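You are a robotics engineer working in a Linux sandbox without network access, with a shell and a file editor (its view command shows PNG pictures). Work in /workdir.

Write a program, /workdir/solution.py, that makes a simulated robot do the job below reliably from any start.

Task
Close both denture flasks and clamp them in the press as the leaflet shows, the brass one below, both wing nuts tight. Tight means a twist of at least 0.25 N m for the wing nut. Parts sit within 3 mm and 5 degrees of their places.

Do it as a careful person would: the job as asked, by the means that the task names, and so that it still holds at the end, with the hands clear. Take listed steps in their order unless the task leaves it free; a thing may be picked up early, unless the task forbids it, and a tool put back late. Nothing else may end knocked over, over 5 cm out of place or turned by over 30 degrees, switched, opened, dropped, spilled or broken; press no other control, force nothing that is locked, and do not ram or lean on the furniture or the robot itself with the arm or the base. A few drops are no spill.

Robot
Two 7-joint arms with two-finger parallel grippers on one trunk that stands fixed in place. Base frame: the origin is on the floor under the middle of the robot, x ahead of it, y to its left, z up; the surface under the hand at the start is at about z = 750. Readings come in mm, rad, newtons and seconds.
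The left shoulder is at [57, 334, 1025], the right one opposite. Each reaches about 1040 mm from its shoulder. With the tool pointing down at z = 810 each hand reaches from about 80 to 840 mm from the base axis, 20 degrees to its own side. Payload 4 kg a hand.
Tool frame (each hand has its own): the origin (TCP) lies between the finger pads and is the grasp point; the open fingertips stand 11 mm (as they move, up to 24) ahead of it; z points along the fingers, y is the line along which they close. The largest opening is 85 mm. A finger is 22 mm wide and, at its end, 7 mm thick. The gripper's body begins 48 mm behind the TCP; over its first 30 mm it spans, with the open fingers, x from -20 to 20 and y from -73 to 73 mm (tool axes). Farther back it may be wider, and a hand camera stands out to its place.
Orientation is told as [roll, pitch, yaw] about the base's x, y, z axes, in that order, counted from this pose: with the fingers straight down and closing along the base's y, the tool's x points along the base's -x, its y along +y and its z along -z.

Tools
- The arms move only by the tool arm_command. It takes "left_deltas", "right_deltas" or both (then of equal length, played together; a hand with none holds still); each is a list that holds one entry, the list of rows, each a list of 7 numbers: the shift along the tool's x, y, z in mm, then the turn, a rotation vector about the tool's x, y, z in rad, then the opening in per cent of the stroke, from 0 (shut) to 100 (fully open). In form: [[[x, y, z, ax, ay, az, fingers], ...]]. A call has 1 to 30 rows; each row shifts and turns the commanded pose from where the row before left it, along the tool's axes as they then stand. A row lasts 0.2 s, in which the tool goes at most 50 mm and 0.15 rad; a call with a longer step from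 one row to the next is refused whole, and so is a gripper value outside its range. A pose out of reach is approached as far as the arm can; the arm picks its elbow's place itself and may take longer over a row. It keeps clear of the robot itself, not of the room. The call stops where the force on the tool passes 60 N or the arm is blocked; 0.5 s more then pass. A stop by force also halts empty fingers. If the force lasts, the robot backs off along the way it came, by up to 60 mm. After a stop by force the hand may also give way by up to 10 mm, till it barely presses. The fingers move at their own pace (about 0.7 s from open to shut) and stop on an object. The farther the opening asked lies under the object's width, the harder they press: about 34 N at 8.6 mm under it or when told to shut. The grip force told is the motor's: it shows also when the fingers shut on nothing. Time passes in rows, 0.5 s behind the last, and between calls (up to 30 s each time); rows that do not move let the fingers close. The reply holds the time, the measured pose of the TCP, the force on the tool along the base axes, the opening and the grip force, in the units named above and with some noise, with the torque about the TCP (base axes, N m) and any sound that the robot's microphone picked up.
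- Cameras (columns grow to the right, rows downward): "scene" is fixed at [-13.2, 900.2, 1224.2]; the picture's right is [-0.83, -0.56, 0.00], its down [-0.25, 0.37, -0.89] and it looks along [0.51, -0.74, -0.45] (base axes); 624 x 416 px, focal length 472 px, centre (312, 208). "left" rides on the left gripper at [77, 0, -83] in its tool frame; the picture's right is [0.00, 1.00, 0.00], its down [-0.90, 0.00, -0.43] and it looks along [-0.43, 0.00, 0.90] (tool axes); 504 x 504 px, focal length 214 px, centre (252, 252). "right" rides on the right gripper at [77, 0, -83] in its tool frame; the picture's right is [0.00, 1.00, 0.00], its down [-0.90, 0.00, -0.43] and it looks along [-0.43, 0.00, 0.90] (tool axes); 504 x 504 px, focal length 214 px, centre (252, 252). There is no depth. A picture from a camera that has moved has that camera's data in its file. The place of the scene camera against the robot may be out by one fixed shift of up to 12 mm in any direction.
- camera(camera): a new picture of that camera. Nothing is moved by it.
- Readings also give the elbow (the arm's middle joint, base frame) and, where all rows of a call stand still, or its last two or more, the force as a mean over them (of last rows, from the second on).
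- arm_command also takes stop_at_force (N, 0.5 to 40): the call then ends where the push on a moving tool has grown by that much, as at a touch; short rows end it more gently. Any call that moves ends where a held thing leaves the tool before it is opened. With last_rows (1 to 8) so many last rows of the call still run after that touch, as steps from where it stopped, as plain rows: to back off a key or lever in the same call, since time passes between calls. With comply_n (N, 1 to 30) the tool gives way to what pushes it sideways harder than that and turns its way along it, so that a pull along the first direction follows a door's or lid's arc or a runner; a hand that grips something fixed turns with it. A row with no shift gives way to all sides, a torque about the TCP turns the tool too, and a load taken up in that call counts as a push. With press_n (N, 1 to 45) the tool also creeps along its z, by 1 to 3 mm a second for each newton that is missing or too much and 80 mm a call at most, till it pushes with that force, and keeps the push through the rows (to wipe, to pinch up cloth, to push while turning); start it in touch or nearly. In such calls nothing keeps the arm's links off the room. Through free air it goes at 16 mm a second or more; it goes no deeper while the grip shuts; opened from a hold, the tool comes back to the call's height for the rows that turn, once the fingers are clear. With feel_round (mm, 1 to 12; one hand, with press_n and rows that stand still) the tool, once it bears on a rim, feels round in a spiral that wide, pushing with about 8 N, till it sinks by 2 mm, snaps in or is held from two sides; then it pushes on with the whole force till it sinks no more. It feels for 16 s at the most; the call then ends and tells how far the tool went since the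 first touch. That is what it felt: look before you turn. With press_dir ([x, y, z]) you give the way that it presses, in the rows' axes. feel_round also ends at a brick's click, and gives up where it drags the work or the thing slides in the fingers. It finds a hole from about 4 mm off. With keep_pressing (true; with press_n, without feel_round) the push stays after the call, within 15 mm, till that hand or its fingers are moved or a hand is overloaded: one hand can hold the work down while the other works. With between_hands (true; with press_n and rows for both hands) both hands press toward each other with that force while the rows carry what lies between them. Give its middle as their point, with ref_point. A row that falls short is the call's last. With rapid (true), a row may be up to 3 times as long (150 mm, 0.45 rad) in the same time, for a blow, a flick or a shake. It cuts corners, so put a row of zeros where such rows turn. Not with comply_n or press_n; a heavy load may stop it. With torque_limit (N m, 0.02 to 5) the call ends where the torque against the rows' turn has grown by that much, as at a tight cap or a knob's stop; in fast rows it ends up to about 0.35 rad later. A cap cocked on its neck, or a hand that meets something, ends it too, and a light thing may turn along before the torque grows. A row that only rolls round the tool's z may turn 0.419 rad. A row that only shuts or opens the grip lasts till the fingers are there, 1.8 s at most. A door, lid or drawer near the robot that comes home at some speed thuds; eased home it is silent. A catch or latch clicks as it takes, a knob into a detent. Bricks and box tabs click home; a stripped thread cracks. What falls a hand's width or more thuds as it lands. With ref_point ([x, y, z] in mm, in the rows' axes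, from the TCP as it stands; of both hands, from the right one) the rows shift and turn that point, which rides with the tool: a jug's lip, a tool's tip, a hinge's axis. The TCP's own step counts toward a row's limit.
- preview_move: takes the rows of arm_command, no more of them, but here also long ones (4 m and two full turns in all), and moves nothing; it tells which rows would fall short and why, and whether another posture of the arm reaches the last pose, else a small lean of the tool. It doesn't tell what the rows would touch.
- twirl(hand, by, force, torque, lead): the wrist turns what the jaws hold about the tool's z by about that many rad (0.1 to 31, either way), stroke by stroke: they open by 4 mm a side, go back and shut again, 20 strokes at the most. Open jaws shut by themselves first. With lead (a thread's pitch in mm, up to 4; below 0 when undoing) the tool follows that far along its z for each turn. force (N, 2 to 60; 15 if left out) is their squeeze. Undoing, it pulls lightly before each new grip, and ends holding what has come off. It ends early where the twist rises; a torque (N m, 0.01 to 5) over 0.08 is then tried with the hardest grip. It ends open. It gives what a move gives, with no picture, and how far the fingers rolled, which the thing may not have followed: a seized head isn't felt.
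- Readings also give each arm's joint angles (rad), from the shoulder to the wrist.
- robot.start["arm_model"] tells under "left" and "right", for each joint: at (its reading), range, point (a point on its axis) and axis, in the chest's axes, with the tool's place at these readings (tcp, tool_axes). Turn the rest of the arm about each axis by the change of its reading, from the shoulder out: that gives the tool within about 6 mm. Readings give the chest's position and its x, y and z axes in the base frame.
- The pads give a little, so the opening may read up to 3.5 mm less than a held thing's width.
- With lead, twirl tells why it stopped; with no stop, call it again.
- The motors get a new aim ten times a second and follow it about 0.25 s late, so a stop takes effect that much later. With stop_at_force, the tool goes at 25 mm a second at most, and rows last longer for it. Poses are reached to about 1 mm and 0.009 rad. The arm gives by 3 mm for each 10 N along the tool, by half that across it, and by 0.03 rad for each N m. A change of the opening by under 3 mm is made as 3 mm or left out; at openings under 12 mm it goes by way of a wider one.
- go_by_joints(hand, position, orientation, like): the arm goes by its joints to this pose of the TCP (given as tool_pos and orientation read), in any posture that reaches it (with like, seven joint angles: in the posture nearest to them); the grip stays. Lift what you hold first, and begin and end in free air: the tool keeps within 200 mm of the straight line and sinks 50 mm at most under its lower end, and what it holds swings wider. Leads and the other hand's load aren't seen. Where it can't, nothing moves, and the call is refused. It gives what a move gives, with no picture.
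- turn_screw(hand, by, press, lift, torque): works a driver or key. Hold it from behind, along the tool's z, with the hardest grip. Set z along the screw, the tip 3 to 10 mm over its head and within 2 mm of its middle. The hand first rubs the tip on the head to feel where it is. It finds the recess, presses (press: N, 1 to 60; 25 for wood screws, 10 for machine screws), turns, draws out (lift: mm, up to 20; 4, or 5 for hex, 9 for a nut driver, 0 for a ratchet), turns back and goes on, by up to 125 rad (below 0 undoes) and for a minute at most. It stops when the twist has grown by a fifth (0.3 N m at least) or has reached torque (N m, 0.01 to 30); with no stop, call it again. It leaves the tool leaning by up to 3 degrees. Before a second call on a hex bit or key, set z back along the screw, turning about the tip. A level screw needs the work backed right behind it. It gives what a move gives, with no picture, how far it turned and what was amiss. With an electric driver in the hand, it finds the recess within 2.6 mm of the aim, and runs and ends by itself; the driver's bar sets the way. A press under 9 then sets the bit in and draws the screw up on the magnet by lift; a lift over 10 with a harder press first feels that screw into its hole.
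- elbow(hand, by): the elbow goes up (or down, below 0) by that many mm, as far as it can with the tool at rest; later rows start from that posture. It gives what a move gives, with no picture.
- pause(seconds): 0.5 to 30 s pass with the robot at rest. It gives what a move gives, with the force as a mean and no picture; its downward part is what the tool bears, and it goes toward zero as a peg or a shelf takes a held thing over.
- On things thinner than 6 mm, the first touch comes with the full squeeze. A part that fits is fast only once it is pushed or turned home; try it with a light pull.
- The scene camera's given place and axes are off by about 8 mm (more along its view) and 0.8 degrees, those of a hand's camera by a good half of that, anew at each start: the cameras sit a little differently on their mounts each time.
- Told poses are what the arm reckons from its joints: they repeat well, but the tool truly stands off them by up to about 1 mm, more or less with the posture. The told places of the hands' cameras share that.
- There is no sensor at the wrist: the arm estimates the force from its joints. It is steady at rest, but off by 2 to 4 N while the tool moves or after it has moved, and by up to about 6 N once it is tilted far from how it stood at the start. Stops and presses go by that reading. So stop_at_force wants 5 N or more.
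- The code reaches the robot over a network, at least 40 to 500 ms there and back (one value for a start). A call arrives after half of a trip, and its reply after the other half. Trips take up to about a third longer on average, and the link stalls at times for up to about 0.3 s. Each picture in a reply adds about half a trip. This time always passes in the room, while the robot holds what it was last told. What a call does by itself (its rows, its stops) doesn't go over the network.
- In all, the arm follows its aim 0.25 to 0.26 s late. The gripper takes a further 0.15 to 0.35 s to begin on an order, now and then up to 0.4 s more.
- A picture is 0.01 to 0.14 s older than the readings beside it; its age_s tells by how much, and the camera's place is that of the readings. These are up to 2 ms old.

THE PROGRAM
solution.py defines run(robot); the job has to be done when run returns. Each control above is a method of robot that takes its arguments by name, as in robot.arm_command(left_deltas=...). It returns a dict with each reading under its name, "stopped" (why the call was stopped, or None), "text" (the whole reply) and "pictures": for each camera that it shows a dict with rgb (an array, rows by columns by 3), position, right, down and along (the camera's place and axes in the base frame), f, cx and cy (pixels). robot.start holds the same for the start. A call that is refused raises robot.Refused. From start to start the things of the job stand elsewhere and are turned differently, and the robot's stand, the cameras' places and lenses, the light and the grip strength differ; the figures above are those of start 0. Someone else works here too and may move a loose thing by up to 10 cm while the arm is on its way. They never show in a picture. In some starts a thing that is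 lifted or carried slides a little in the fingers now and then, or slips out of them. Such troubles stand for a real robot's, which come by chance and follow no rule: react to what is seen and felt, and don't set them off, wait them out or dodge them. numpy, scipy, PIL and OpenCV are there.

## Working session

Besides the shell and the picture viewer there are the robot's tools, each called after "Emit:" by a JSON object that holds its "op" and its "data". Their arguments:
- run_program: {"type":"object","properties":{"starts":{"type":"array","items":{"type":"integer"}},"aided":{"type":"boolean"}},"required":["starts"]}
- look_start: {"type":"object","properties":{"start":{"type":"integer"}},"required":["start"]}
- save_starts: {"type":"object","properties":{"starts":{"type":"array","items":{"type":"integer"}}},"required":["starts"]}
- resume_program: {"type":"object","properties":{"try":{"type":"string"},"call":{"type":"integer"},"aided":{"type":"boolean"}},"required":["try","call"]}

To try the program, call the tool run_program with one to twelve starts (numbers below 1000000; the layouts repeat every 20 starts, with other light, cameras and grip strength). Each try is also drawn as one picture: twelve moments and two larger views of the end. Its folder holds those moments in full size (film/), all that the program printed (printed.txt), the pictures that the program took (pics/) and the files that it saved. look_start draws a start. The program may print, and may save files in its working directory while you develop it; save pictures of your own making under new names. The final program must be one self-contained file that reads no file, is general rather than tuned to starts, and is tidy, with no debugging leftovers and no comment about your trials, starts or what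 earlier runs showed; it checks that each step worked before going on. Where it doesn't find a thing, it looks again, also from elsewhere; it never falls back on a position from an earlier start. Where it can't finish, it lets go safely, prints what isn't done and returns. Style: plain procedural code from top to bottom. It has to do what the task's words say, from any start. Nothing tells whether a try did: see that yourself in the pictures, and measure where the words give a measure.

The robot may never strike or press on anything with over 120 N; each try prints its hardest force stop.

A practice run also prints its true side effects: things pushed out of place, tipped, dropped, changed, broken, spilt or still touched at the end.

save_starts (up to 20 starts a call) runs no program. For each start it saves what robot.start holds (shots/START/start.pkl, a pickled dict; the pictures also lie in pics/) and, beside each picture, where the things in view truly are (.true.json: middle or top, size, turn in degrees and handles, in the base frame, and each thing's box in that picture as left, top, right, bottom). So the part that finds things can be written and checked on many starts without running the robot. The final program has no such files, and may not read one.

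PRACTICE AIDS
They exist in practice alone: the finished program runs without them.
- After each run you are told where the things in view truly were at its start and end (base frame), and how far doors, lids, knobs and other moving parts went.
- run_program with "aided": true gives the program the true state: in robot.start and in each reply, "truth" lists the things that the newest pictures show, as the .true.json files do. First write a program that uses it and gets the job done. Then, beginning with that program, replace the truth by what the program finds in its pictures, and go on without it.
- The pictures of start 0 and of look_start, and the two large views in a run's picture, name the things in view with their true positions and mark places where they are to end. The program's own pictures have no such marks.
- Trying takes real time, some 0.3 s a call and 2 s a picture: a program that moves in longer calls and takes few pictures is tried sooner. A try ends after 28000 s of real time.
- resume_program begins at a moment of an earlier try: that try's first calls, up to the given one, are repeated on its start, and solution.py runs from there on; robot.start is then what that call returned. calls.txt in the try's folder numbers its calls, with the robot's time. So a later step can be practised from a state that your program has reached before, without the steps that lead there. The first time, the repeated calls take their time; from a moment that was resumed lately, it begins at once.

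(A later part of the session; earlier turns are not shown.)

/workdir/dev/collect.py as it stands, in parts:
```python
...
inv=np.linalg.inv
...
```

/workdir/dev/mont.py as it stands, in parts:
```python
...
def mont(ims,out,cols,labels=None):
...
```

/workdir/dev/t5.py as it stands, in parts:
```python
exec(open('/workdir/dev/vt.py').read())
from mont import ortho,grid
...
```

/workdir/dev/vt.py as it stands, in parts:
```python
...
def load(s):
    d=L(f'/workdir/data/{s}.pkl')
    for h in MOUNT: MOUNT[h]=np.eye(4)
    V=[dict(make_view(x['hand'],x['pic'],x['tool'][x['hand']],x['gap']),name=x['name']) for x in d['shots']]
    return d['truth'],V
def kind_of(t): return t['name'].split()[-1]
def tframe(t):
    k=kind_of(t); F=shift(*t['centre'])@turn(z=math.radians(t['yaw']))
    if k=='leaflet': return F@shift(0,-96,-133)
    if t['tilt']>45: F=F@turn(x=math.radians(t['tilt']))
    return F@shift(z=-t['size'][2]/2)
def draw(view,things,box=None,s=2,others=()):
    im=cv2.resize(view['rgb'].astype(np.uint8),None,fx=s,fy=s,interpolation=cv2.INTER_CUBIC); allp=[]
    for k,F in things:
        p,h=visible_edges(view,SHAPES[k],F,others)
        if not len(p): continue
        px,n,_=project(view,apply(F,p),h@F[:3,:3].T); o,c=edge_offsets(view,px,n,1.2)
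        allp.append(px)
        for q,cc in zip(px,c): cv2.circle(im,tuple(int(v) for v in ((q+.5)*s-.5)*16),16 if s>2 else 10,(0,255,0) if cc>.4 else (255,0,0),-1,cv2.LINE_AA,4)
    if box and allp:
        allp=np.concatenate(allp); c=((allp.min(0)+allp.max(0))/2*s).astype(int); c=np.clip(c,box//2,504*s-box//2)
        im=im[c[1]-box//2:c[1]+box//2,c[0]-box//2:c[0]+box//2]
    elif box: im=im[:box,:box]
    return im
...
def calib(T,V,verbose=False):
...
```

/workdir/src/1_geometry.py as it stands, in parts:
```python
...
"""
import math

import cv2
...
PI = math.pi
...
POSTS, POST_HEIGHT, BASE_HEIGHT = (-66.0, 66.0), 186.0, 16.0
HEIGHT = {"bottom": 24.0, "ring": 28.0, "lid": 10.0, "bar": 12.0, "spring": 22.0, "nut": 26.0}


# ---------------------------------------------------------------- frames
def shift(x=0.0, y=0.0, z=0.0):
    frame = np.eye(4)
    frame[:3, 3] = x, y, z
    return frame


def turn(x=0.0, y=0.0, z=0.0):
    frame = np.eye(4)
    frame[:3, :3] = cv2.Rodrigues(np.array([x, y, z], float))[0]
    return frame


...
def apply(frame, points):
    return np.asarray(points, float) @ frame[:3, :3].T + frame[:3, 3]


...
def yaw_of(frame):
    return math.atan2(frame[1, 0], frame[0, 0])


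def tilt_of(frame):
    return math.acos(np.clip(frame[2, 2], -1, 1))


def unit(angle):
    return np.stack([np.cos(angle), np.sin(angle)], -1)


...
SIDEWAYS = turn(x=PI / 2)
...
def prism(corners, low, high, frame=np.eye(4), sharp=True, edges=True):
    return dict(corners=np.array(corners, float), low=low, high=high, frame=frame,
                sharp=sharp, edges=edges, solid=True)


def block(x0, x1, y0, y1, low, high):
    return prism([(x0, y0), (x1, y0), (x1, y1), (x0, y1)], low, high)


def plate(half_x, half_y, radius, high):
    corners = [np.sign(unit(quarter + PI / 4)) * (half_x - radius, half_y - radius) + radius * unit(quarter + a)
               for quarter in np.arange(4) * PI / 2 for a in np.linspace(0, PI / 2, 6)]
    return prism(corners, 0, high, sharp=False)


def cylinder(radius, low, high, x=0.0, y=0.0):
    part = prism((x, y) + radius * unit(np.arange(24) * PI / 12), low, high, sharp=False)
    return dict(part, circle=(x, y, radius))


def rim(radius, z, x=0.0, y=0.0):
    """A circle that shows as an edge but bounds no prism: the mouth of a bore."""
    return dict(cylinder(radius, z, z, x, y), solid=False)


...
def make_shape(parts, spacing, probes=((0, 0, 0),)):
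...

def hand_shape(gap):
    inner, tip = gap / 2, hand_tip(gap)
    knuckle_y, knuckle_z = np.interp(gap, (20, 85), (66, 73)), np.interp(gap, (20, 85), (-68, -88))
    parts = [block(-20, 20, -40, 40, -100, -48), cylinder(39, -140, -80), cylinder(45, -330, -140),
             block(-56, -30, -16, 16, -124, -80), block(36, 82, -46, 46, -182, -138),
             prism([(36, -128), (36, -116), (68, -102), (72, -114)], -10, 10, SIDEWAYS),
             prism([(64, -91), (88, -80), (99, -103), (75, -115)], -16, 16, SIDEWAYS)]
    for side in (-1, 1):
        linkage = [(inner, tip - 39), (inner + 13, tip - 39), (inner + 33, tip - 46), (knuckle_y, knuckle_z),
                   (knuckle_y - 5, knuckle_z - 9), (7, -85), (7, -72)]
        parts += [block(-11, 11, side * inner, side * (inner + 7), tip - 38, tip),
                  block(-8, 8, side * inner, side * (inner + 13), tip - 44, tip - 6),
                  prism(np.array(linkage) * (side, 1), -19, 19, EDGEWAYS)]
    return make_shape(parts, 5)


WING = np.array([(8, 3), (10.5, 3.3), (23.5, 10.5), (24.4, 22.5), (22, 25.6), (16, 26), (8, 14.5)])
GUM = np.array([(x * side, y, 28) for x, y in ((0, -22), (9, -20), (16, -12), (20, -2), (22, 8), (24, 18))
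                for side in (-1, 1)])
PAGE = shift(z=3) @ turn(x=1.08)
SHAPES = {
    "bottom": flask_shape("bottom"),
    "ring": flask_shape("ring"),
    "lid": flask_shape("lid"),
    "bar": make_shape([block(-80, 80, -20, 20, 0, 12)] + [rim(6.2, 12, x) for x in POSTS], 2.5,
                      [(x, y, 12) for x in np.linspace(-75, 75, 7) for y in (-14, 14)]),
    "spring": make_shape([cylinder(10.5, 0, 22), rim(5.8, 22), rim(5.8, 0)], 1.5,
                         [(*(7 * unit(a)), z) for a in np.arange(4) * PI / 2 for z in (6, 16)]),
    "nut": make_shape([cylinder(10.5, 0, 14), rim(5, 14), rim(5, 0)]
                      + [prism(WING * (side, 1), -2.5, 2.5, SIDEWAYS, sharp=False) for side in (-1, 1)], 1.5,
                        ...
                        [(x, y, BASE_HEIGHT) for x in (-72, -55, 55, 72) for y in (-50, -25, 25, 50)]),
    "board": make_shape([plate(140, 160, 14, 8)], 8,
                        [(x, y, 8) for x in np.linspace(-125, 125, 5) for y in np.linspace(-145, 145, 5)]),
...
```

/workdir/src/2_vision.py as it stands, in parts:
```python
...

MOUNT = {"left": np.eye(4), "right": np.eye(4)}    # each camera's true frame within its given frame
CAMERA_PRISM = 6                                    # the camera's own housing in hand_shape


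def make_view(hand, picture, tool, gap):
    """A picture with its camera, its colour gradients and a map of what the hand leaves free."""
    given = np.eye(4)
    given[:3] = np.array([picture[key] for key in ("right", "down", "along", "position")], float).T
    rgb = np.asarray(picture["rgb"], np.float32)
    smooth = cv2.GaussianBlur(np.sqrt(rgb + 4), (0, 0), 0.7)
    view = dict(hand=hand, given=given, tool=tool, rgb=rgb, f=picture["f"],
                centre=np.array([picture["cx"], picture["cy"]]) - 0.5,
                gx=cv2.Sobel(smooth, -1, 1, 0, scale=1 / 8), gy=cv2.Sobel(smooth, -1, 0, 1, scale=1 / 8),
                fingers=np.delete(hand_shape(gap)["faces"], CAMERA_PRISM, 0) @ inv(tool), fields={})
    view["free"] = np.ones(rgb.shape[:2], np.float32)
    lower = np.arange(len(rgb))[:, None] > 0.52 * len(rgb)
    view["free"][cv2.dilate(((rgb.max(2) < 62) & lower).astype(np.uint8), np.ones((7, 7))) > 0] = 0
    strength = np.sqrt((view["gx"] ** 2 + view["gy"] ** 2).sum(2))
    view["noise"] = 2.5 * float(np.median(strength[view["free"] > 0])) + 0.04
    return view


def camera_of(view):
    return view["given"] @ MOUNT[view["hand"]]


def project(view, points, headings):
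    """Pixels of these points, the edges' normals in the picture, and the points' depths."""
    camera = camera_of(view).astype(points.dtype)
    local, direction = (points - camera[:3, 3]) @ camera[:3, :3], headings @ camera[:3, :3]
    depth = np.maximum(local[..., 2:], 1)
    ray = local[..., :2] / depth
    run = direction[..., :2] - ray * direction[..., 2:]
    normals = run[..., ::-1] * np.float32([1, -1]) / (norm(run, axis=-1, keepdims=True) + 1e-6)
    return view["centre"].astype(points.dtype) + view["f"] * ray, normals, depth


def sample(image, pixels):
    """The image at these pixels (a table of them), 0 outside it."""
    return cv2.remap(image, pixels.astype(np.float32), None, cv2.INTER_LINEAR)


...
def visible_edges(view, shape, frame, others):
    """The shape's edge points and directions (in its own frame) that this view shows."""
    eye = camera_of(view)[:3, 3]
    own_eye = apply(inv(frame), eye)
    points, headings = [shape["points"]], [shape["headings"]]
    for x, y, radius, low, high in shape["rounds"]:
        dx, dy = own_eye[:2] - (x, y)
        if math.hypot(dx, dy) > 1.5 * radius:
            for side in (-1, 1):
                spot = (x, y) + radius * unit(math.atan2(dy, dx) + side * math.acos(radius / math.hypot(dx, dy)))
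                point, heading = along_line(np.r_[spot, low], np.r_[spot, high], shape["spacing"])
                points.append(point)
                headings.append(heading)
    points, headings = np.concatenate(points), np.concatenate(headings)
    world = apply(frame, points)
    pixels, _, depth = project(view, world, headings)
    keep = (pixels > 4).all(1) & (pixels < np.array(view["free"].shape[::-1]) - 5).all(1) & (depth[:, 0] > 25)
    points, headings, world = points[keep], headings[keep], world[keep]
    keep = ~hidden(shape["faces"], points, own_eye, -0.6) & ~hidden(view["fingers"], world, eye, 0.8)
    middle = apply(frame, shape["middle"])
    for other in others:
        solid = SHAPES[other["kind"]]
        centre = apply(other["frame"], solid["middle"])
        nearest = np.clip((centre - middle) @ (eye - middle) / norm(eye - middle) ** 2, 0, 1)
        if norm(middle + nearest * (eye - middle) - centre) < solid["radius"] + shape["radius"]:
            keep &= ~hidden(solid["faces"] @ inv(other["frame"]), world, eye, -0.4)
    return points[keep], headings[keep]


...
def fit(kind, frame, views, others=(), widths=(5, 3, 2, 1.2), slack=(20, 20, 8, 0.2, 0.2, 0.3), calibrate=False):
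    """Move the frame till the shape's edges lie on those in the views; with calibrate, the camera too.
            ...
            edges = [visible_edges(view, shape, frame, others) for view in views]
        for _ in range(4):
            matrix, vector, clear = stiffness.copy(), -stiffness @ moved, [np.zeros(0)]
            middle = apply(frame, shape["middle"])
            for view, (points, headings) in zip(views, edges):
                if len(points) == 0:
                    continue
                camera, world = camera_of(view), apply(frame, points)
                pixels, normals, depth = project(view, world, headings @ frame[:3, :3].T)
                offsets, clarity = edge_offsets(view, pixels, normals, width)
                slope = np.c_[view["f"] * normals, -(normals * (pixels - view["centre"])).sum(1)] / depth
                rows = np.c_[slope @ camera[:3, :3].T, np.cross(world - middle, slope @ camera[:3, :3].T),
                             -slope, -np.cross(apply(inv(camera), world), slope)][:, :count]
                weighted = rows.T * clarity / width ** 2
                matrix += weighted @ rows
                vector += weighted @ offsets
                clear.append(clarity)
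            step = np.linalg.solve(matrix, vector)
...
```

View /workdir/view/a.png

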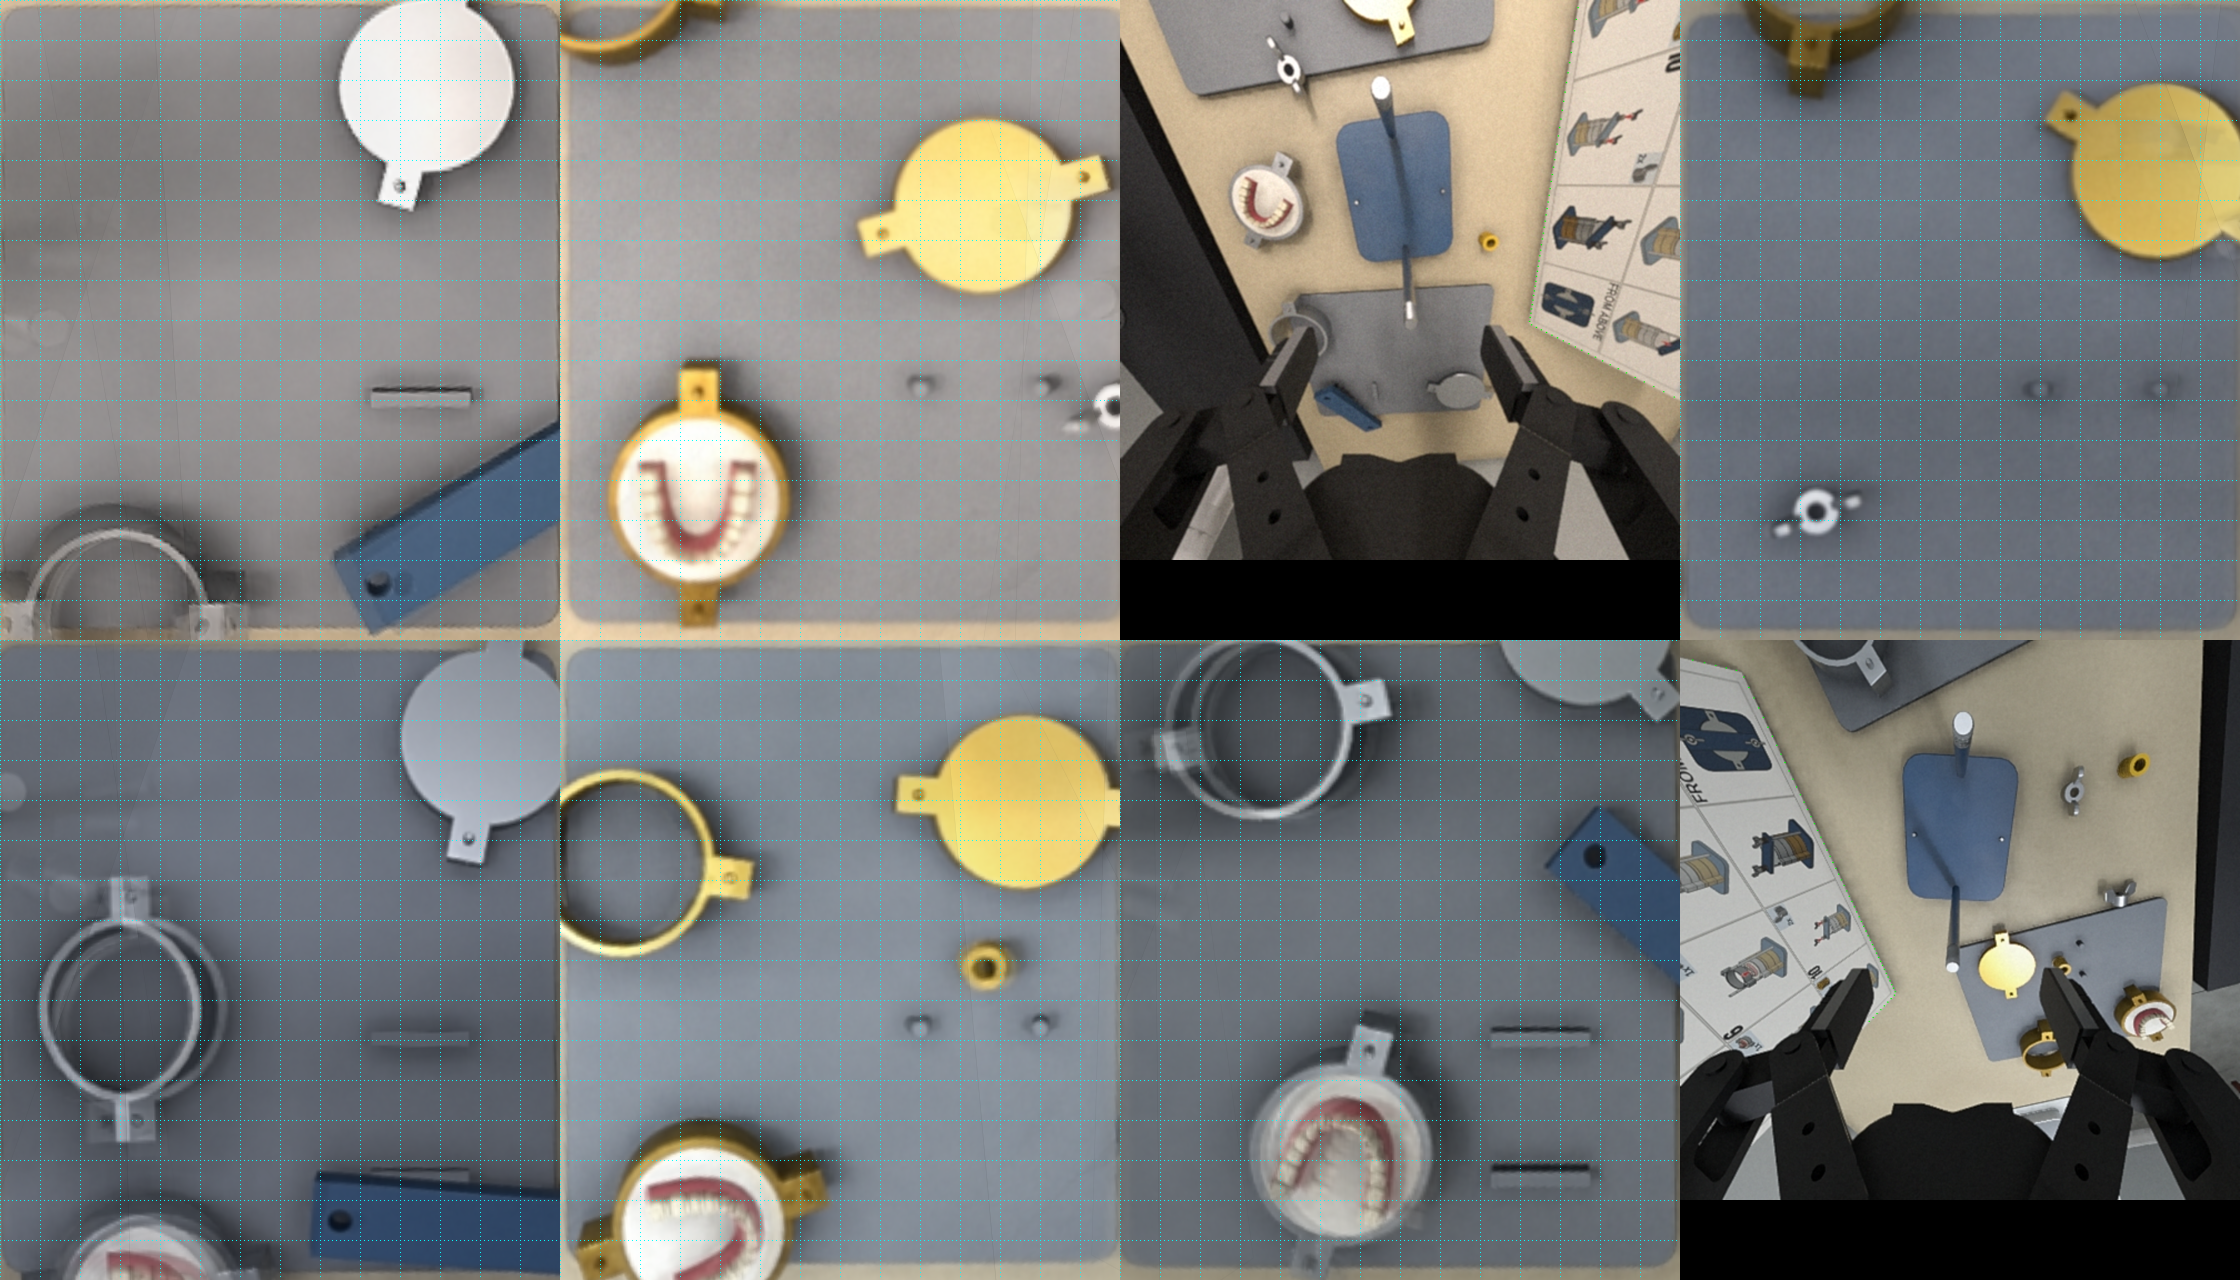

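```bash
cd /workdir; python3 - <<'E'
s=open('src/1_geometry.py').read()
s=s.replace("PAGE = shift(z=3) @ turn(x=1.08)","PAGE = shift(y=3, z=4) @ turn(x=1.11)")
old=s[s.index('    "spring": make_shape'):s.index('    "nut": make_shape')]
s=s.replace(old,'''    "spring": make_shape([cylinder(10.2, 0, 22), rim(5.8, 22), rim(5.8, 0)] + [rim(10.2, z) for z in (7, 15)], 1.5,
                         [(*(7 * unit(a)), z) for a in np.arange(4) * PI / 2 for z in (6, 16)]),
''')
old=s[s.index('    "board": make_shape'):]
s=s.replace(old,'''    "board": make_shape([plate(140, 160, 14, 8)], 8),
    "peg": make_shape([cylinder(4.5, 8, 20)], 3),
    "ridge": make_shape([block(-25, 25, -4, 4, 8, 16)], 3),
    "leaflet": make_shape([prism([(-210, 0), (210, 0), (210, 292), (-210, 292)], -1, 0, PAGE, sharp=False)], 8),
}
''')
s=s.replace("(24.4, 22.5), (22, 25.6), (16, 26), (8, 14.5)]","(24.2, 22), (22, 25), (16, 25.4), (8, 14.5)]")
open('src/1_geometry.py','w').write(s)

s=open('src/2_vision.py').read()
old=s[s.index('MOUNT = '):s.index('def camera_of')]
s=s.replace(old,'''MOUNT = {"left": np.eye(4), "right": np.eye(4)}    # each camera's true frame within its given frame
TABLE_TINT = {"left": 0, "right": 0}                # the table's colour in each camera
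CAMERA_PRISM = 6                                    # the camera's own housing in hand_shape


def make_view(hand, picture, tool, gap):
    """A picture with its camera, its tint (red, yellow, brightness), gradients and edges by direction."""
    given = np.eye(4)
    given[:3] = np.array([picture[key] for key in ("right", "down", "along", "position")], float).T
    rgb = np.asarray(picture["rgb"], np.float32)
    red, green, blue = cv2.split(np.log(cv2.GaussianBlur(rgb, (0, 0), 0.8) + 6))
    smooth = cv2.GaussianBlur(np.sqrt(rgb + 4), (0, 0), 0.7)
    gx, gy = cv2.Sobel(smooth, -1, 1, 0, scale=1 / 8), cv2.Sobel(smooth, -1, 0, 1, scale=1 / 8)
    energy = (gx ** 2 + gy ** 2).sum(2)
    noise = 2.5 * math.sqrt(np.median(energy[:len(energy) // 2])) + 0.04
    edges = []
    for nx, ny in unit(np.arange(8) * PI / 8).tolist():
        across = ((gx * nx + gy * ny) ** 2).sum(2)
        clarity = (4 * across - 3 * energy).clip(0) / (across + 2 * noise ** 2)
        edges.append((255 * cv2.GaussianBlur(clarity, (0, 0), 1.3)).astype(np.uint8))
    return dict(hand=hand, given=given, tool=tool, gap=gap, f=picture["f"], size=np.array(rgb.shape[1::-1]),
                centre=np.array([picture["cx"], picture["cy"]]) - 0.5, gx=gx, gy=gy, noise=noise,
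                tint=np.dstack([red - green, green - blue, green]), edges=np.array(edges),
                fingers=np.delete(hand_shape(gap)["faces"], CAMERA_PRISM, 0) @ inv(tool))


''')
old=s[s.index('def project'):s.index('def sample')]
s=s.replace(old,'''def project(view, points):
    """These points' pixels and depths."""
    local = apply(inv(camera_of(view)), points)
    depth = np.maximum(local[..., 2:], 1)
    return view["centre"] + view["f"] * local[..., :2] / depth, depth


def edge_normals(view, pixels, headings):
    """The normals in the picture of edges that run along these directions."""
    direction = headings @ camera_of(view)[:3, :3]
    run = direction[:, :2] - (pixels - view["centre"]) / view["f"] * direction[:, 2:]
    return run[:, ::-1] * (1, -1) / (norm(run, axis=1, keepdims=True) + 1e-6)


def in_picture(view, pixels):
    return (pixels > 4).all(-1) & (pixels < view["size"] - 5).all(-1)


''')
s=s.replace('''    pixels, _, depth = project(view, world, headings)
    keep = (pixels > 4).all(1) & (pixels < np.array(view["free"].shape[::-1]) - 5).all(1) & (depth[:, 0] > 25)
''','''    pixels, depth = project(view, world)
    keep = in_picture(view, pixels) & (depth[:, 0] > 25)
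''')
s=s.replace('''                pixels, normals, depth = project(view, world, headings @ frame[:3, :3].T)
''','''                pixels, depth = project(view, world)
                normals = edge_normals(view, pixels, headings @ frame[:3, :3].T)
''')
s+='''

def scan(kind, frames, offsets, views, others):
    """For each frame, the offset at which the shape's edges meet the most edges: scores and frames."""
    results = []
    for frame in frames:
        total, count = np.zeros(len(offsets)), np.full(len(offsets), 10.0)
        for view in views:
            points, headings = visible_edges(view, SHAPES[kind], frame, others)
            world, headings = apply(frame, points[::2]), headings[::2] @ frame[:3, :3].T
            normals = edge_normals(view, project(view, world)[0], headings)
            direction = np.round(np.arctan2(normals[:, 1], normals[:, 0]) * 8 / PI).astype(int) % 8
            pixels = project(view, world + offsets[:, None])[0]
            inside = in_picture(view, pixels)
            column, row = np.moveaxis(np.round(pixels * inside[..., None]).astype(int), -1, 0)
            total += (view["edges"][direction, row, column] * inside).sum(1)
            count += inside.sum(1)
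        best = np.argmax(total / count)
        results.append((total[best] / count[best], shift(*offsets[best]) @ frame))
    return sorted(results, key=lambda result: -result[0])


def match(kind, frames, offsets, views, others, slack, tries=4):
    """Scan, then fit the most promising frames. Returns the best as fit does."""
    widths = (3, 2, 1.5, 1.2) if kind in SMALL else (6, 4, 2, 1.2)
    fits = [fit(kind, frame, views, others, widths, slack)
            for _, frame in scan(kind, frames, offsets, views, others)[:tries]]
    return max(fits, key=lambda result: result[1])


def offset_grid(reach, step, heights=(0,)):
    line = np.arange(-reach, reach + 0.1, step)
    return np.array([(x, y, z) for x in line for y in line for z in heights], float)


def nearest_views(views, point, count):
    """The views that show this point best: near, and clear of the picture's border and the fingers."""
    def badness(view):
        (column, row), depth = project(view, np.asarray(point, float))
        margin = min(column, view["size"][0] - column, row, 0.62 * view["size"][1] - row) * depth[0] / view["f"]
        return norm(camera_of(view)[:3, 3] - point) + 4 * max(0, 70 - margin)
    ranked = sorted(views, key=badness)[:count]
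    return [view for view in ranked if badness(view) < badness(ranked[0]) + 250]


def has_colour(tint, colour):
    red, yellow = tint[..., 0], tint[..., 1]
    return {"brass": yellow > 0.17, "pink": (red > 0.2) & (yellow < 0.08), "blue": red + yellow < -0.45,
            "grey": (red + yellow > -0.45) & (yellow < 0.1) & (red < 0.1), "table": abs(red + yellow) < 0.07}[colour]


def colour_share(views, points, colour):
    tints = np.concatenate([sample(view["tint"], project(view, points[None])[0])[0] - TABLE_TINT[view["hand"]]
                            for view in views])
    return has_colour(tints, colour).mean()


# ---------------------------------------------------------------- finding things

CELL = 2.0
GRID = np.dstack(np.meshgrid(np.arange(100, 1000, CELL), np.arange(-760, 760, CELL), indexing="ij"))


def from_above(view, height, others=()):
    """The view's tint laid out on the grid at this height, and how much each cell of it counts."""
    free = np.ones(view["size"][::-1], np.float32)
    clouds = [apply(thing["frame"], SHAPES[thing["kind"]]["points"]) for thing in others if thing["kind"] != "board"]
    for cloud in clouds + [apply(view["tool"], hand_shape(view["gap"])["points"])]:
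        pixels, depth = project(view, cloud)
        if (depth > 20).any():
            cv2.fillConvexPoly(free, cv2.convexHull(pixels[depth[:, 0] > 20].astype(np.int32)), 0)
    free = cv2.erode(free, np.ones((9, 9)), borderValue=0)
    points, eye = np.dstack([GRID, np.full(GRID.shape[:2], height)]), camera_of(view)[:3, 3]
    pixels, depth = project(view, points)
    weight = sample(free, pixels) * (depth[..., 0] > 30) * ((eye[2] - height) / norm(points - eye, axis=2)) ** 12
    pixels = pixels.clip(0, view["size"] - 1)
    return sample(view["tint"], pixels) - TABLE_TINT[view["hand"]], weight


def learn_table_tint(hand, views):
    """The table is the commonest of the warm colours."""
    middle = (abs(GRID[..., 0] - 530) < 180) & (abs(GRID[..., 1] - 80) < 520)
    TABLE_TINT[hand] = 0
    tints = np.concatenate([tint[middle & (weight > 0.05)]
                            for tint, weight in (from_above(view, TABLE) for view in views)])
    ranked = tints[np.argsort(tints[:, 0] + tints[:, 1])]
    TABLE_TINT[hand] = np.median(ranked[int(0.72 * len(ranked)):int(0.9 * len(ranked))], 0)


def evidence(kind, tint):
    """How much each cell looks like the middle of such a thing."""
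    if kind in ("press", "bar", "spring"):
        size = {"press": 45, "bar": 22, "spring": 7}[kind] / CELL
        mask = has_colour(tint, "brass" if kind == "spring" else "blue").astype(np.float32)
        return cv2.GaussianBlur(mask, (0, 0), size) - cv2.GaussianBlur(mask, (0, 0), 2.5 * size)
    gx, gy = (cv2.Sobel(tint * np.float32([2, 2, 1]), -1, dx, 1 - dx, scale=1 / 8) for dx in (0, 1))
    xx, xy, yy = (gx * gx).sum(2), (gx * gy).sum(2), (gy * gy).sum(2)
    scale = xx + yy + (0.08 if kind == "nut" else 0.04) ** 2
    straight, slanted, energy = (xx - yy) / scale, 2 * xy / scale, (xx + yy) / scale
    if kind == "nut":
        straight, slanted, energy = (cv2.GaussianBlur(a, (0, 0), 10 / CELL) for a in (straight, slanted, energy))
        return energy - np.hypot(straight, slanted)
    x, y = np.mgrid[-54:55:CELL, -54:55:CELL]
    band, angle = np.exp(-0.5 * ((np.hypot(x, y) - 43) / 3) ** 2), 2 * np.arctan2(y, x)
    return sum(cv2.filter2D(a, -1, band * wave(angle) / band.sum()) for a, wave in ((straight, np.cos), (slanted, np.sin)))


def likely_spots(kind, views, others, region, count):
    """The places within the region, best first, where the views show something like this kind."""
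    total, weights = 0, 0.002
    for view in views:
        tint, weight = from_above(view, TABLE + 5 + min(HEIGHT.get(kind, 11), 10 if kind in SMALL else 30), others)
        total, weights = total + weight * evidence(kind, tint), weights + weight
    likeness, spots = total / weights * region, []
    for _ in range(count):
        best = np.unravel_index(np.argmax(likeness), likeness.shape)
        if likeness[best] > 0.04:
            spots.append((GRID[best], likeness[best]))
        likeness[norm(GRID - GRID[best], axis=2) < (30 if kind in SMALL else 60)] = 0
    return spots


def resting_frames(kind):
    """The ways such a thing can lie on the table, about the origin."""
    if kind in ("press", "board", "leaflet"):
        return [turn(z=a - PI / 2) for a in (np.arange(-0.9, 0.91, 0.15) if kind == "press" else np.arange(-0.4, 0.41, 0.05))]
    yaws = [turn(z=a) for a in np.arange(24) * PI / 12]
    if kind == "spring":
        frames = [np.eye(4)] + [yaw @ SIDEWAYS for yaw in yaws[:12]]
    elif kind == "nut":
        frames = yaws[:12] + [yaw @ turn(x=tip) for yaw in yaws for tip in (PI / 2, 2.16)]
        frames += [yaw @ turn(x=PI) for yaw in yaws[:12]]
    else:
        frames = [turn(z=a) for a in np.arange(18) * PI / 18]
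    shape = SHAPES[kind]
    return [shift(*-apply(frame, shape["middle"])[:2], -apply(frame, shape["points"])[:, 2].min()) @ frame
            for frame in frames]


def locate(kind, spot, views, others):
    """The best frame for such a thing near this spot, and its score."""
    views = nearest_views(views, (*spot, TABLE + 15), 4 if kind in ("press", "board", "leaflet") else 3)
    frames = [shift(*spot, TABLE) @ frame for frame in resting_frames(kind)]
    if kind in ("press", "board", "leaflet"):
        offsets = offset_grid(28, 4) if kind == "press" else offset_grid(114, 6)
        return match(kind, frames, offsets, views, others, (20, 20, 0.3, 1e-4, 1e-4, 0.3))[:2]
    if kind in SMALL:
        return match(kind, frames, offset_grid(14, 2, (0, 8)), views, others, (6, 6, 0.4, 0.04, 0.04, 0.1), 8)[:2]
    offsets = offset_grid(32 if kind == "bar" else 12, 4 if kind == "bar" else 3, (0, 6, 12))
    frame, score, _ = match(kind, frames, offsets, views, others, (20, 20, 5, 0.2, 0.2, 0.3))
    if kind == "bottom":
        frame = max(frame, frame @ turn(z=PI), key=lambda way: colour_share(views, apply(way, GUM), "pink"))
    return frame, score


def right_colours(thing, frame, views):
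    views = nearest_views(views, frame[:3, 3], 2)
    if thing["kind"] in ("bottom", "ring"):
        if (colour_share(views, apply(frame, GUM), "pink") > 0.12) != (thing["kind"] == "bottom"):
            return False
    return colour_share(views, apply(frame, SHAPES[thing["kind"]]["probes"]), thing["colour"]) > 0.55


def detect(thing, views, others, region):
    """Frames at which the views may show this thing, with their scores, best first."""
    found = []
    for spot, likeness in likely_spots(thing["kind"], views, others, region, 7 if thing["kind"] in FLASK else 4):
        frame, score = locate(thing["kind"], spot, views, others)
        if right_colours(thing, frame, views):
            found.append((frame, score, likeness))
    return sorted(found, key=lambda result: -result[1])
'''
open('src/2_vision.py','w').write(s)
s=open('src/1_geometry.py').read()
s=s.replace('''"spring": 22.0, "nut": 26.0}
''','''"spring": 22.0, "nut": 26.0}
FLASK, SMALL = ("bottom", "ring", "lid"), ("spring", "nut")
''')
s=s.replace('''def hand_shape(gap):''','''@functools.lru_cache(None)
def hand_shape(gap):''').replace("import math\n","import functools\nimport math\n")
open('src/1_geometry.py','w').write(s)
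s=open('dev/vt.py').read()
s=s.replace("x['gap']),name=x['name'])","round(x['gap'])),name=x['name'],rgb=x['pic']['rgb'])")
s=s.replace("px,n,_=project(view,apply(F,p),h@F[:3,:3].T);","px,_=project(view,apply(F,p)); n=edge_normals(view,px,h@F[:3,:3].T);")
open('dev/vt.py','w').write(s)
E
cat > dev/t6.py <<'E'
exec(open('/workdir/dev/vt.py').read())
def err(F,k,T,name):
    ts=[t for t in T if t['name'].split()[-1]==k and (k not in FLASK or t['name'][:5]==name[:5])]
    if not ts: return 'no truth'
    c=apply(F,[0,0,ts[0]['size'][2]/2] if k!='leaflet' else [0,96,133]); t=min(ts,key=lambda t:norm(c-t['centre']))
    per=360 if k=='bottom' else 180
    return f"{(c-t['centre']).round(0)} y{(math.degrees(yaw_of(F))-t['yaw']+per/2)%per-per/2:.0f} t{math.degrees(tilt_of(F)):.0f}/{t['tilt']}"
if __name__=='__main__':
  for s in map(int,sys.argv[1:]):
    T,V=load(s); t0=time.time()
    sv=[v for v in V if v['name']=='survey']
    for h in MOUNT: learn_table_tint(h,[v for v in sv if v['hand']==h])
    print('start',s,TABLE_TINT)
    reg=np.ones(GRID.shape[:2],bool)
    press=dict(kind='press',colour='blue')
    f=detect(press,sv,[],reg); print('press',[(err(F,'press',T,''),round(sc,2),round(l,2)) for F,sc,l in f],round(time.time()-t0,1))
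    calib(T,V); sv=[v for v in V if v['name'] in('survey','press')]
    press['frame']=fit('press',f[0][0],sv,slack=(20,20,.3,1e-4,1e-4,.3))[0]; known=[press]
    for k,d in (('leaflet',(165,0)),('board',(-60,285)),('board',(-60,-285))):
        t0=time.time(); F,sc=locate(k,press['frame'][:2,3]+d,sv,known); known.append(dict(kind=k,frame=F)); print(k,err(F,k,T,''),round(sc,2),round(time.time()-t0,1))
    known+=[dict(kind='peg',frame=known[2]['frame']@shift(x,-33.5)) for x in (40,100)]+[dict(kind='ridge',frame=known[3]['frame']@shift(70,y)) for y in (-39.5,-109)]
    reg=(GRID[...,0]>170)&(GRID[...,0]<800)&(GRID[...,1]>-520)&(GRID[...,1]<640)
    for name,col in [('bar','blue')]+[(f'{m} {k}',c) for k in FLASK for m,c in(('brass','brass'),('alloy','grey'))]+[('spring','brass')]*2+[('nut','grey')]*2:
        k=name.split()[-1]; th=dict(kind=k,colour=col); t0=time.time()
        f=detect(th,sv,known,reg)
        print(name,' | '.join(f'{err(F,k,T,name)} s{sc:.2f} l{l:.2f}' for F,sc,l in f[:4]),round(time.time()-t0,1))
        if f: th['frame']=f[0][0]; known.append(th)
E
python3 dev/t6.py 0 14
```

```text
start 0 {'left': array([0.11, 0.2 , 5.36], dtype=float32), 'right': array([0.12, 0.19, 5.27], dtype=float32)}
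press [('[-1. -3. -0.] y-0 t0/0', np.float64(0.81), np.float64(0.33)), ('[ 1.  4. -0.] y-0 t0/0', np.float64(0.58), np.float64(0.4))] 2.2
leaflet [-3.  1. -0.] y0 t0/0 0.8 0.7
board [-1.  1. -2.] y0 t0/0 0.68 0.9
board [ 1.  1. -0.] y1 t0/0 0.71 0.9
bar [ 1. -0. -1.] y-0 t9/10 s0.82 l0.42 | [ 1. -0. -1.] y-0 t9/10 s0.82 l0.43 | [  4. -10.  -5.] y-3 t25/10 s0.56 l0.25 3.3
brass bottom [-2.  0. -1.] y0 t0/0 s0.70 l0.82 4.6
alloy bottom [-1.  0. -2.] y0 t1/0 s0.61 l0.64 4.6
brass ring [ 0.  1. -1.] y0 t6/7 s0.63 l0.75 | [-113. -191.  -14.] y29 t2/7 s0.52 l0.54 5.3
alloy ring [-1. -0. -1.] y0 t1/0 s0.67 l0.66 | [ 246. -172.  -18.] y76 t2/0 s0.53 l0.53 | [ -94. -330.    4.] y-9 t3/0 s0.18 l0.23 | [   7. -266.   -2.] y-87 t5/0 s0.18 l0.21 5.9
brass lid [-0.  1.  0.] y-0 t1/0 s0.74 l0.64 3.5
alloy lid [ 1.  1. -2.] y0 t2/0 s0.79 l0.58 | [ -6. 528.  -3.] y-39 t18/0 s0.28 l0.24 | [-234.  521.   -2.] y-14 t6/0 s0.25 l0.22 | [-244.  -91.   20.] y-44 t29/0 s0.23 l0.22 3.8
spring [ 0.  0. -0.] y47 t0/0 s0.65 l0.57 | [-1.  2. -0.] y-32 t1/0 s0.32 l0.54 | [-88. 221.   7.] y-30 t88/0 s0.32 l0.05 2.4
spring [ 0.  0. -0.] y47 t0/0 s0.66 l0.09 | [-2.  1.  7.] y45 t1/0 s0.64 l0.06 | [-1.  2. -0.] y-32 t1/0 s0.32 l0.54 2.7
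nut [-1.  0. -0.] y-0 t1/0 s0.49 l0.63 | [ 265. -106.    3.] y-67 t176/124 s0.25 l0.48 | [ -97. -109.    0.] y79 t128/124 s0.25 l0.45 | [83.  4.  3.] y48 t179/124 s0.23 l0.64 6.6
nut [-1. -2. -9.] y-1 t174/0 s0.53 l0.46 | [ 265. -106.    3.] y-67 t176/124 s0.25 l0.48 | [ -97. -109.    0.] y79 t128/124 s0.25 l0.45 | [83.  4.  3.] y48 t179/124 s0.23 l0.64 6.7
start 14 {'left': array([0.05, 0.11, 5.04], dtype=float32), 'right': array([0.05, 0.1 , 5.02], dtype=float32)}
press [] 2.1Traceback (most recent call last):
  File "/workdir/dev/t6.py", line 18, in <module>
    press['frame']=fit('press',f[0][0],sv,slack=(20,20,.3,1e-4,1e-4,.3))[0]; known=[press]
                               ~^^^
IndexError: list index out of range
```

```bash
cd /workdir; cat > dev/t7.py <<'E'
exec(open('/workdir/dev/vt.py').read())
ims=[]
for s in (0,1,14,18):
    T,V=load(s); calib(T,V); sv=[v for v in V if v['name'] in('survey','press')]
    for h in MOUNT: learn_table_tint(h,[v for v in sv if v['hand']==h])
    known=[dict(kind=kind_of(t),frame=tframe(t)) for t in T if kind_of(t)!='nut']
    for t in T:
        if t['name']=='left flask board': known+=[dict(kind='peg',frame=tframe(t)@shift(x,-33.5)) for x in (40,100)]
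        if t['name']=='right flask board': known+=[dict(kind='ridge',frame=tframe(t)@shift(70,y)) for y in (-39.5,-109)]
    total,weights=0,.002
    for v in sv:
        tint,w=from_above(v,765,known); total=total+w*evidence('nut',tint); weights=weights+w
    e=total/weights
    im=np.dstack([(e*350).clip(0,255)]*3).astype(np.uint8); im[weights<.01,2]=120
    for t in T:
        if kind_of(t)=='nut': cv2.circle(im,(int((t['centre'][1]+760)/2),int((t['centre'][0]-100)/2)),18,(255,0,0),1)
    ims.append(im[::-1,::-1][60:])
mont(ims,'view/a.png',2)
E
python3 dev/t7.py
```

```text
(no output)
```

View /workdir/view/a.png

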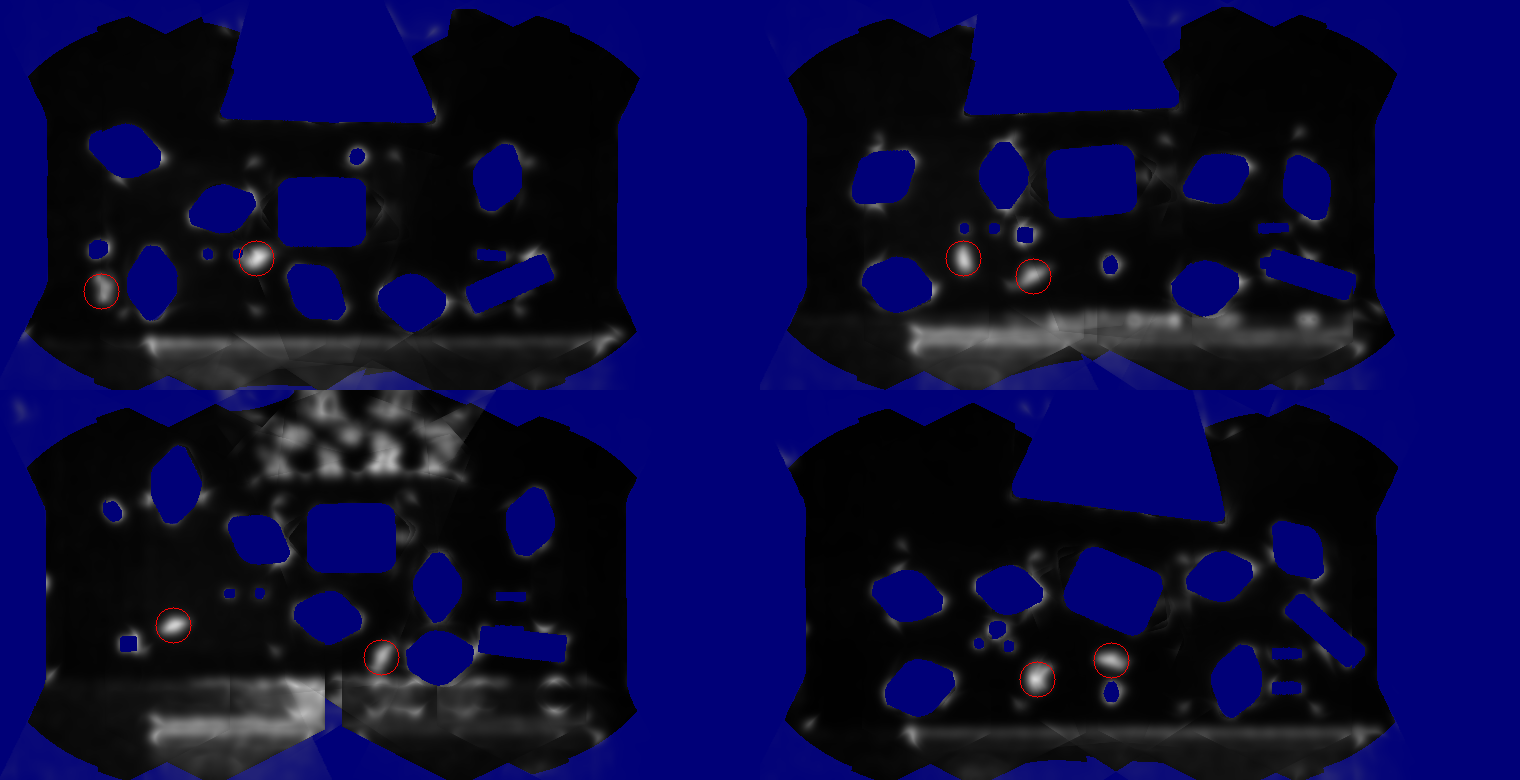

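```bash
cd /workdir; python3 - <<'E'
s=open('src/2_vision.py').read()
s=s.replace('''def evidence(kind, tint):
    """How much each cell looks like the middle of such a thing."""''','''def table_extent(views):
    """The lowest and highest x and y at which the views show the table."""
    total, weights = 0, 1e-4
    for view in views:
        tint, weight = from_above(view, TABLE)
        total, weights = total + weight * has_colour(tint, "table"), weights + weight
    cells = GRID[cv2.morphologyEx(np.uint8(total / weights > 0.5), cv2.MORPH_OPEN, np.ones((15, 15))) > 0]
    return np.percentile(cells, (0.2, 99.8), 0)


def evidence(kind, tint, seen):
    """How much each cell looks like the middle of such a thing."""''')
s=s.replace('''mask = has_colour(tint, "brass" if kind == "spring" else "blue").astype(np.float32)''','''mask = np.float32(has_colour(tint, "brass" if kind == "spring" else "blue") & seen)''')
s=s.replace('''    xx, xy, yy = (gx * gx).sum(2), (gx * gy).sum(2), (gy * gy).sum(2)
''','''    xx, xy, yy = (gx * gx).sum(2) * seen, (gx * gy).sum(2) * seen, (gy * gy).sum(2) * seen
''')
s=s.replace("weight * evidence(kind, tint), ","weight * evidence(kind, tint, weight > 0), ")
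s=s.replace("if likeness[best] > 0.04:","if likeness[best] > (0.12 if not spots else 0.45 * spots[0][1]):")
open('src/2_vision.py','w').write(s)
s=open('dev/t6.py').read()
s=s.replace("    reg=np.ones(GRID.shape[:2],bool)\n","    sv=[v for v in V if v['name']=='survey']+[v for v in V if v['name']=='press'][:1]; lo,hi=table_extent(sv); print(lo,hi); reg=((GRID>lo)&(GRID<hi)).all(2)\n")
s=s.replace("    reg=(GRID[...,0]>170)&(GRID[...,0]<800)&(GRID[...,1]>-520)&(GRID[...,1]<640)\n","    lo,hi=table_extent(sv); print(lo,hi); reg=((GRID>lo)&(GRID<hi)).all(2)\n")
s=s.replace("round(sc,2),round(l,2))","f'{sc:.2f} {l:.2f}')").replace("print('start',s,TABLE_TINT)","print('start',s)")
open('dev/t6.py','w').write(s)
E
(python3 dev/t6.py 0 1 > /tmp/a.txt 2>&1 & python3 dev/t6.py 14 18 > /tmp/b.txt 2>&1; wait); cat /tmp/a.txt /tmp/b.txt | cut -c1-170
```

```text
start 0
[ 198. -492.] [984. 726.]
press [('[ 2.  3. -1.] y0 t0/0', '0.70 0.54'), ('[ 2.  3. -1.] y0 t0/0', '0.63 0.38')] 3.2
leaflet [-3.  1. -0.] y0 t0/0 0.8 1.1
board [-1.  1. -2.] y0 t0/0 0.68 1.2
board [ 1.  1. -0.] y1 t0/0 0.71 1.1
[ 194. -490.] [988. 722.]
bar [ 1. -0. -1.] y-0 t9/10 s0.82 l0.44 | [ 1. -0. -1.] y-0 t9/10 s0.82 l0.25 2.6
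brass bottom [-2.  0. -1.] y0 t0/0 s0.70 l0.81 5.1
alloy bottom [-1.  0. -2.] y0 t1/0 s0.61 l0.60 4.3
brass ring [ 0.  1. -1.] y0 t6/7 s0.63 l0.75 | [-113. -191.  -14.] y29 t2/7 s0.52 l0.53 4.5
alloy ring [-1. -0. -1.] y0 t1/0 s0.67 l0.65 | [ 246. -172.  -18.] y76 t2/0 s0.53 l0.52 3.6
brass lid [-0.  1.  0.] y-0 t1/0 s0.74 l0.64 2.0
alloy lid [ 1.  1. -2.] y0 t2/0 s0.79 l0.58 1.5
spring [ 0.  0. -0.] y47 t0/0 s0.65 l0.57 | [-1.  2. -0.] y-32 t1/0 s0.32 l0.54 1.4
spring [-1.  2. -0.] y-32 t1/0 s0.32 l0.54 0.9
nut [-1.  0. -0.] y-0 t1/0 s0.49 l0.63 | [-0.  1.  0.] y0 t123/124 s0.43 l0.37 | [-179. -694.  -12.] y77 t123/0 s0.36 l0.34 | [ -91. -111.    8.] y80 t127/124 s0.25 l0.41
nut [-0.  1.  0.] y0 t123/124 s0.43 l0.37 | [-179. -694.  -12.] y77 t123/0 s0.36 l0.34 | [ -92. -142.    8.] y78 t126/124 s0.27 l0.29 | [ -91. -111.    8.] y80 t127/124 s
start 1
[ 242. -492.] [990. 722.]
press [('[-1. -1.  0.] y0 t0/0', '0.77 0.54'), ('[  1. -14.   0.] y2 t0/0', '0.38 0.34'), ('[-37.   5.   0.] y-31 t0/0', '0.27 0.28')] 2.5
leaflet [-3. -0. -0.] y-0 t0/0 0.81 0.8
board [-0.  0. -2.] y-0 t0/0 0.62 1.1
board [ 0. -1. -0.] y0 t0/0 0.66 1.1
[ 244. -492.] [992. 724.]
bar [-4. -2. -7.] y1 t7/7 s0.74 l0.34 | [-5. -2. -8.] y1 t7/7 s0.74 l0.42 2.5
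brass bottom [-1.  0. -2.] y1 t1/0 s0.79 l0.79 4.6
alloy bottom [-0. -0. -0.] y0 t0/0 s0.68 l0.64 3.9
brass ring [-0.  0. -1.] y0 t0/0 s0.77 l0.76 | [   5. -239.  -16.] y53 t2/0 s0.49 l0.51 3.9
alloy ring [-0. -0. -0.] y-0 t0/0 s0.84 l0.76 | [ -18. -183.  -16.] y88 t18/0 s0.45 l0.49 3.1
brass lid [-0.  1. -2.] y1 t1/0 s0.74 l0.65 1.7
alloy lid [-1. -1. -3.] y-0 t10/10 s0.73 l0.58 1.3
spring [-0.  0. -0.] y-55 t1/0 s0.64 l0.57 | [-0. -0.  0.] y-0 t91/90 s0.48 l0.55 1.6
spring [-0. -0.  0.] y-0 t91/90 s0.48 l0.55 1.0
nut [-0. -0. -0.] y-0 t2/0 s0.50 l0.49 | [-0.  0.  0.] y0 t1/0 s0.47 l0.57 | [ -76. -212.   -4.] y-34 t128/0 s0.25 l0.33 | [ -77. -296.   -4.] y-32 t125/0 s0.24 l0.38 6.5
nut [-0.  0.  0.] y0 t1/0 s0.47 l0.57 | [ -90. -533.   -4.] y-31 t126/0 s0.36 l0.33 | [ -76. -212.   -4.] y-34 t128/0 s0.25 l0.33 | [ -77. -296.   -4.] y-32 t125/0 s0.24 
start 14
[ 292. -546.] [992. 670.]
press [('[-0.  0. -0.] y-0 t0/0', '0.57 0.52')] 2.8
leaflet no truth 0.7 0.9
board [ 0. -1. -0.] y0 t0/0 0.72 1.0
board [1. 0. 1.] y-0 t0/0 0.66 1.1
[ 296. -538.] [986. 674.]
bar [ 1.  0. -1.] y0 t10/11 s0.81 l0.41 | [ 1. -0. -0.] y1 t9/11 s0.77 l0.36 2.3
brass bottom [-0.  0. -2.] y0 t1/0 s0.77 l0.65 5.0
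alloy bottom [ 1.  0. -1.] y0 t11/11 s0.68 l0.55 4.6
brass ring [ 1. -1. -2.] y0 t6/6 s0.65 l0.63 | [-102. -168.  -18.] y68 t4/6 s0.48 l0.50 4.5
alloy ring [ 1.  0. -1.] y0 t0/0 s0.85 l0.77 | [ 131. -186.  -19.] y-12 t4/0 s0.47 l0.53 4.2
brass lid [ 0. -1.  0.] y0 t1/0 s0.70 l0.69 2.0
alloy lid [ 1. -1. -2.] y0 t0/0 s0.74 l0.56 1.6
spring [ 1. -2. -0.] y83 t0/0 s0.57 l0.57 | [ 0. -1. -0.] y-1 t93/90 s0.47 l0.56 1.6
spring [ 0. -1. -0.] y-1 t93/90 s0.47 l0.56 1.3
nut [ 1. -0. -0.] y-1 t2/0 s0.55 l0.49 | [-0. -1. -9.] y-2 t175/0 s0.51 l0.60 | [-62. 175.   5.] y48 t90/0 s0.23 l0.38 | [ -57. -332.   -4.] y71 t124/0 s0.19 l0.36 6.6
nut [-0. -1. -9.] y-2 t175/0 s0.51 l0.60 | [-62. 175.   5.] y48 t90/0 s0.23 l0.38 | [-54.  14.   5.] y46 t90/0 s0.22 l0.34 | [ -57. -332.   -4.] y71 t124/0 s0.19 l0.36 6.
start 18
[ 194. -538.] [980. 678.]
press [('[3. 2. 0.] y0 t0/0', '0.81 0.50'), ('[-2. -4.  0.] y-1 t0/0', '0.56 0.47')] 2.7
leaflet [-3.  0. -0.] y-0 t0/0 0.86 1.1
board [0. 0. 0.] y-0 t0/0 0.72 1.2
board [-0.  0.  2.] y-1 t0/0 0.68 1.1
[ 192. -538.] [986. 674.]
bar [-1. -0. -1.] y0 t6/6 s0.78 l0.42 | [-1.  0. -0.] y0 t4/6 s0.74 l0.40 2.2
brass bottom [-1.  1. -0.] y0 t1/0 s0.79 l0.74 4.8
alloy bottom [-1. -0. -1.] y-0 t1/0 s0.74 l0.70 3.9
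brass ring [-1.  0.  0.] y0 t1/0 s0.80 l0.82 | [  11. -200.  -18.] y4 t1/0 s0.53 l0.60 4.2
alloy ring [-0.  0. -0.] y-0 t1/0 s0.82 l0.78 | [  54. -158.  -12.] y-59 t20/0 s0.37 l0.44 3.4
brass lid [-1.  1. -1.] y-0 t1/0 s0.77 l0.73 1.9
alloy lid [-0. -1. -2.] y1 t7/7 s0.67 l0.54 1.5
spring [-1.  1.  1.] y48 t1/0 s0.66 l0.51 | [-1. -0.  0.] y-65 t0/0 s0.62 l0.56 1.6
spring [-1. -0.  0.] y-65 t0/0 s0.62 l0.56 1.1
nut [-1.  0.  0.] y1 t1/0 s0.50 l0.51 | [-0.  0.  1.] y-0 t88/90 s0.41 l0.60 | [20.  1.  7.] y-90 t122/90 s0.31 l0.35 | [-93. 242.   7.] y-78 t128/90 s0.26 l0.38 6.4
nut [-0.  0.  1.] y-0 t88/90 s0.41 l0.60 | [20.  1.  7.] y-90 t122/90 s0.31 l0.35 | [-93. 242.   7.] y-78 t128/90 s0.26 l0.38 5.2
```

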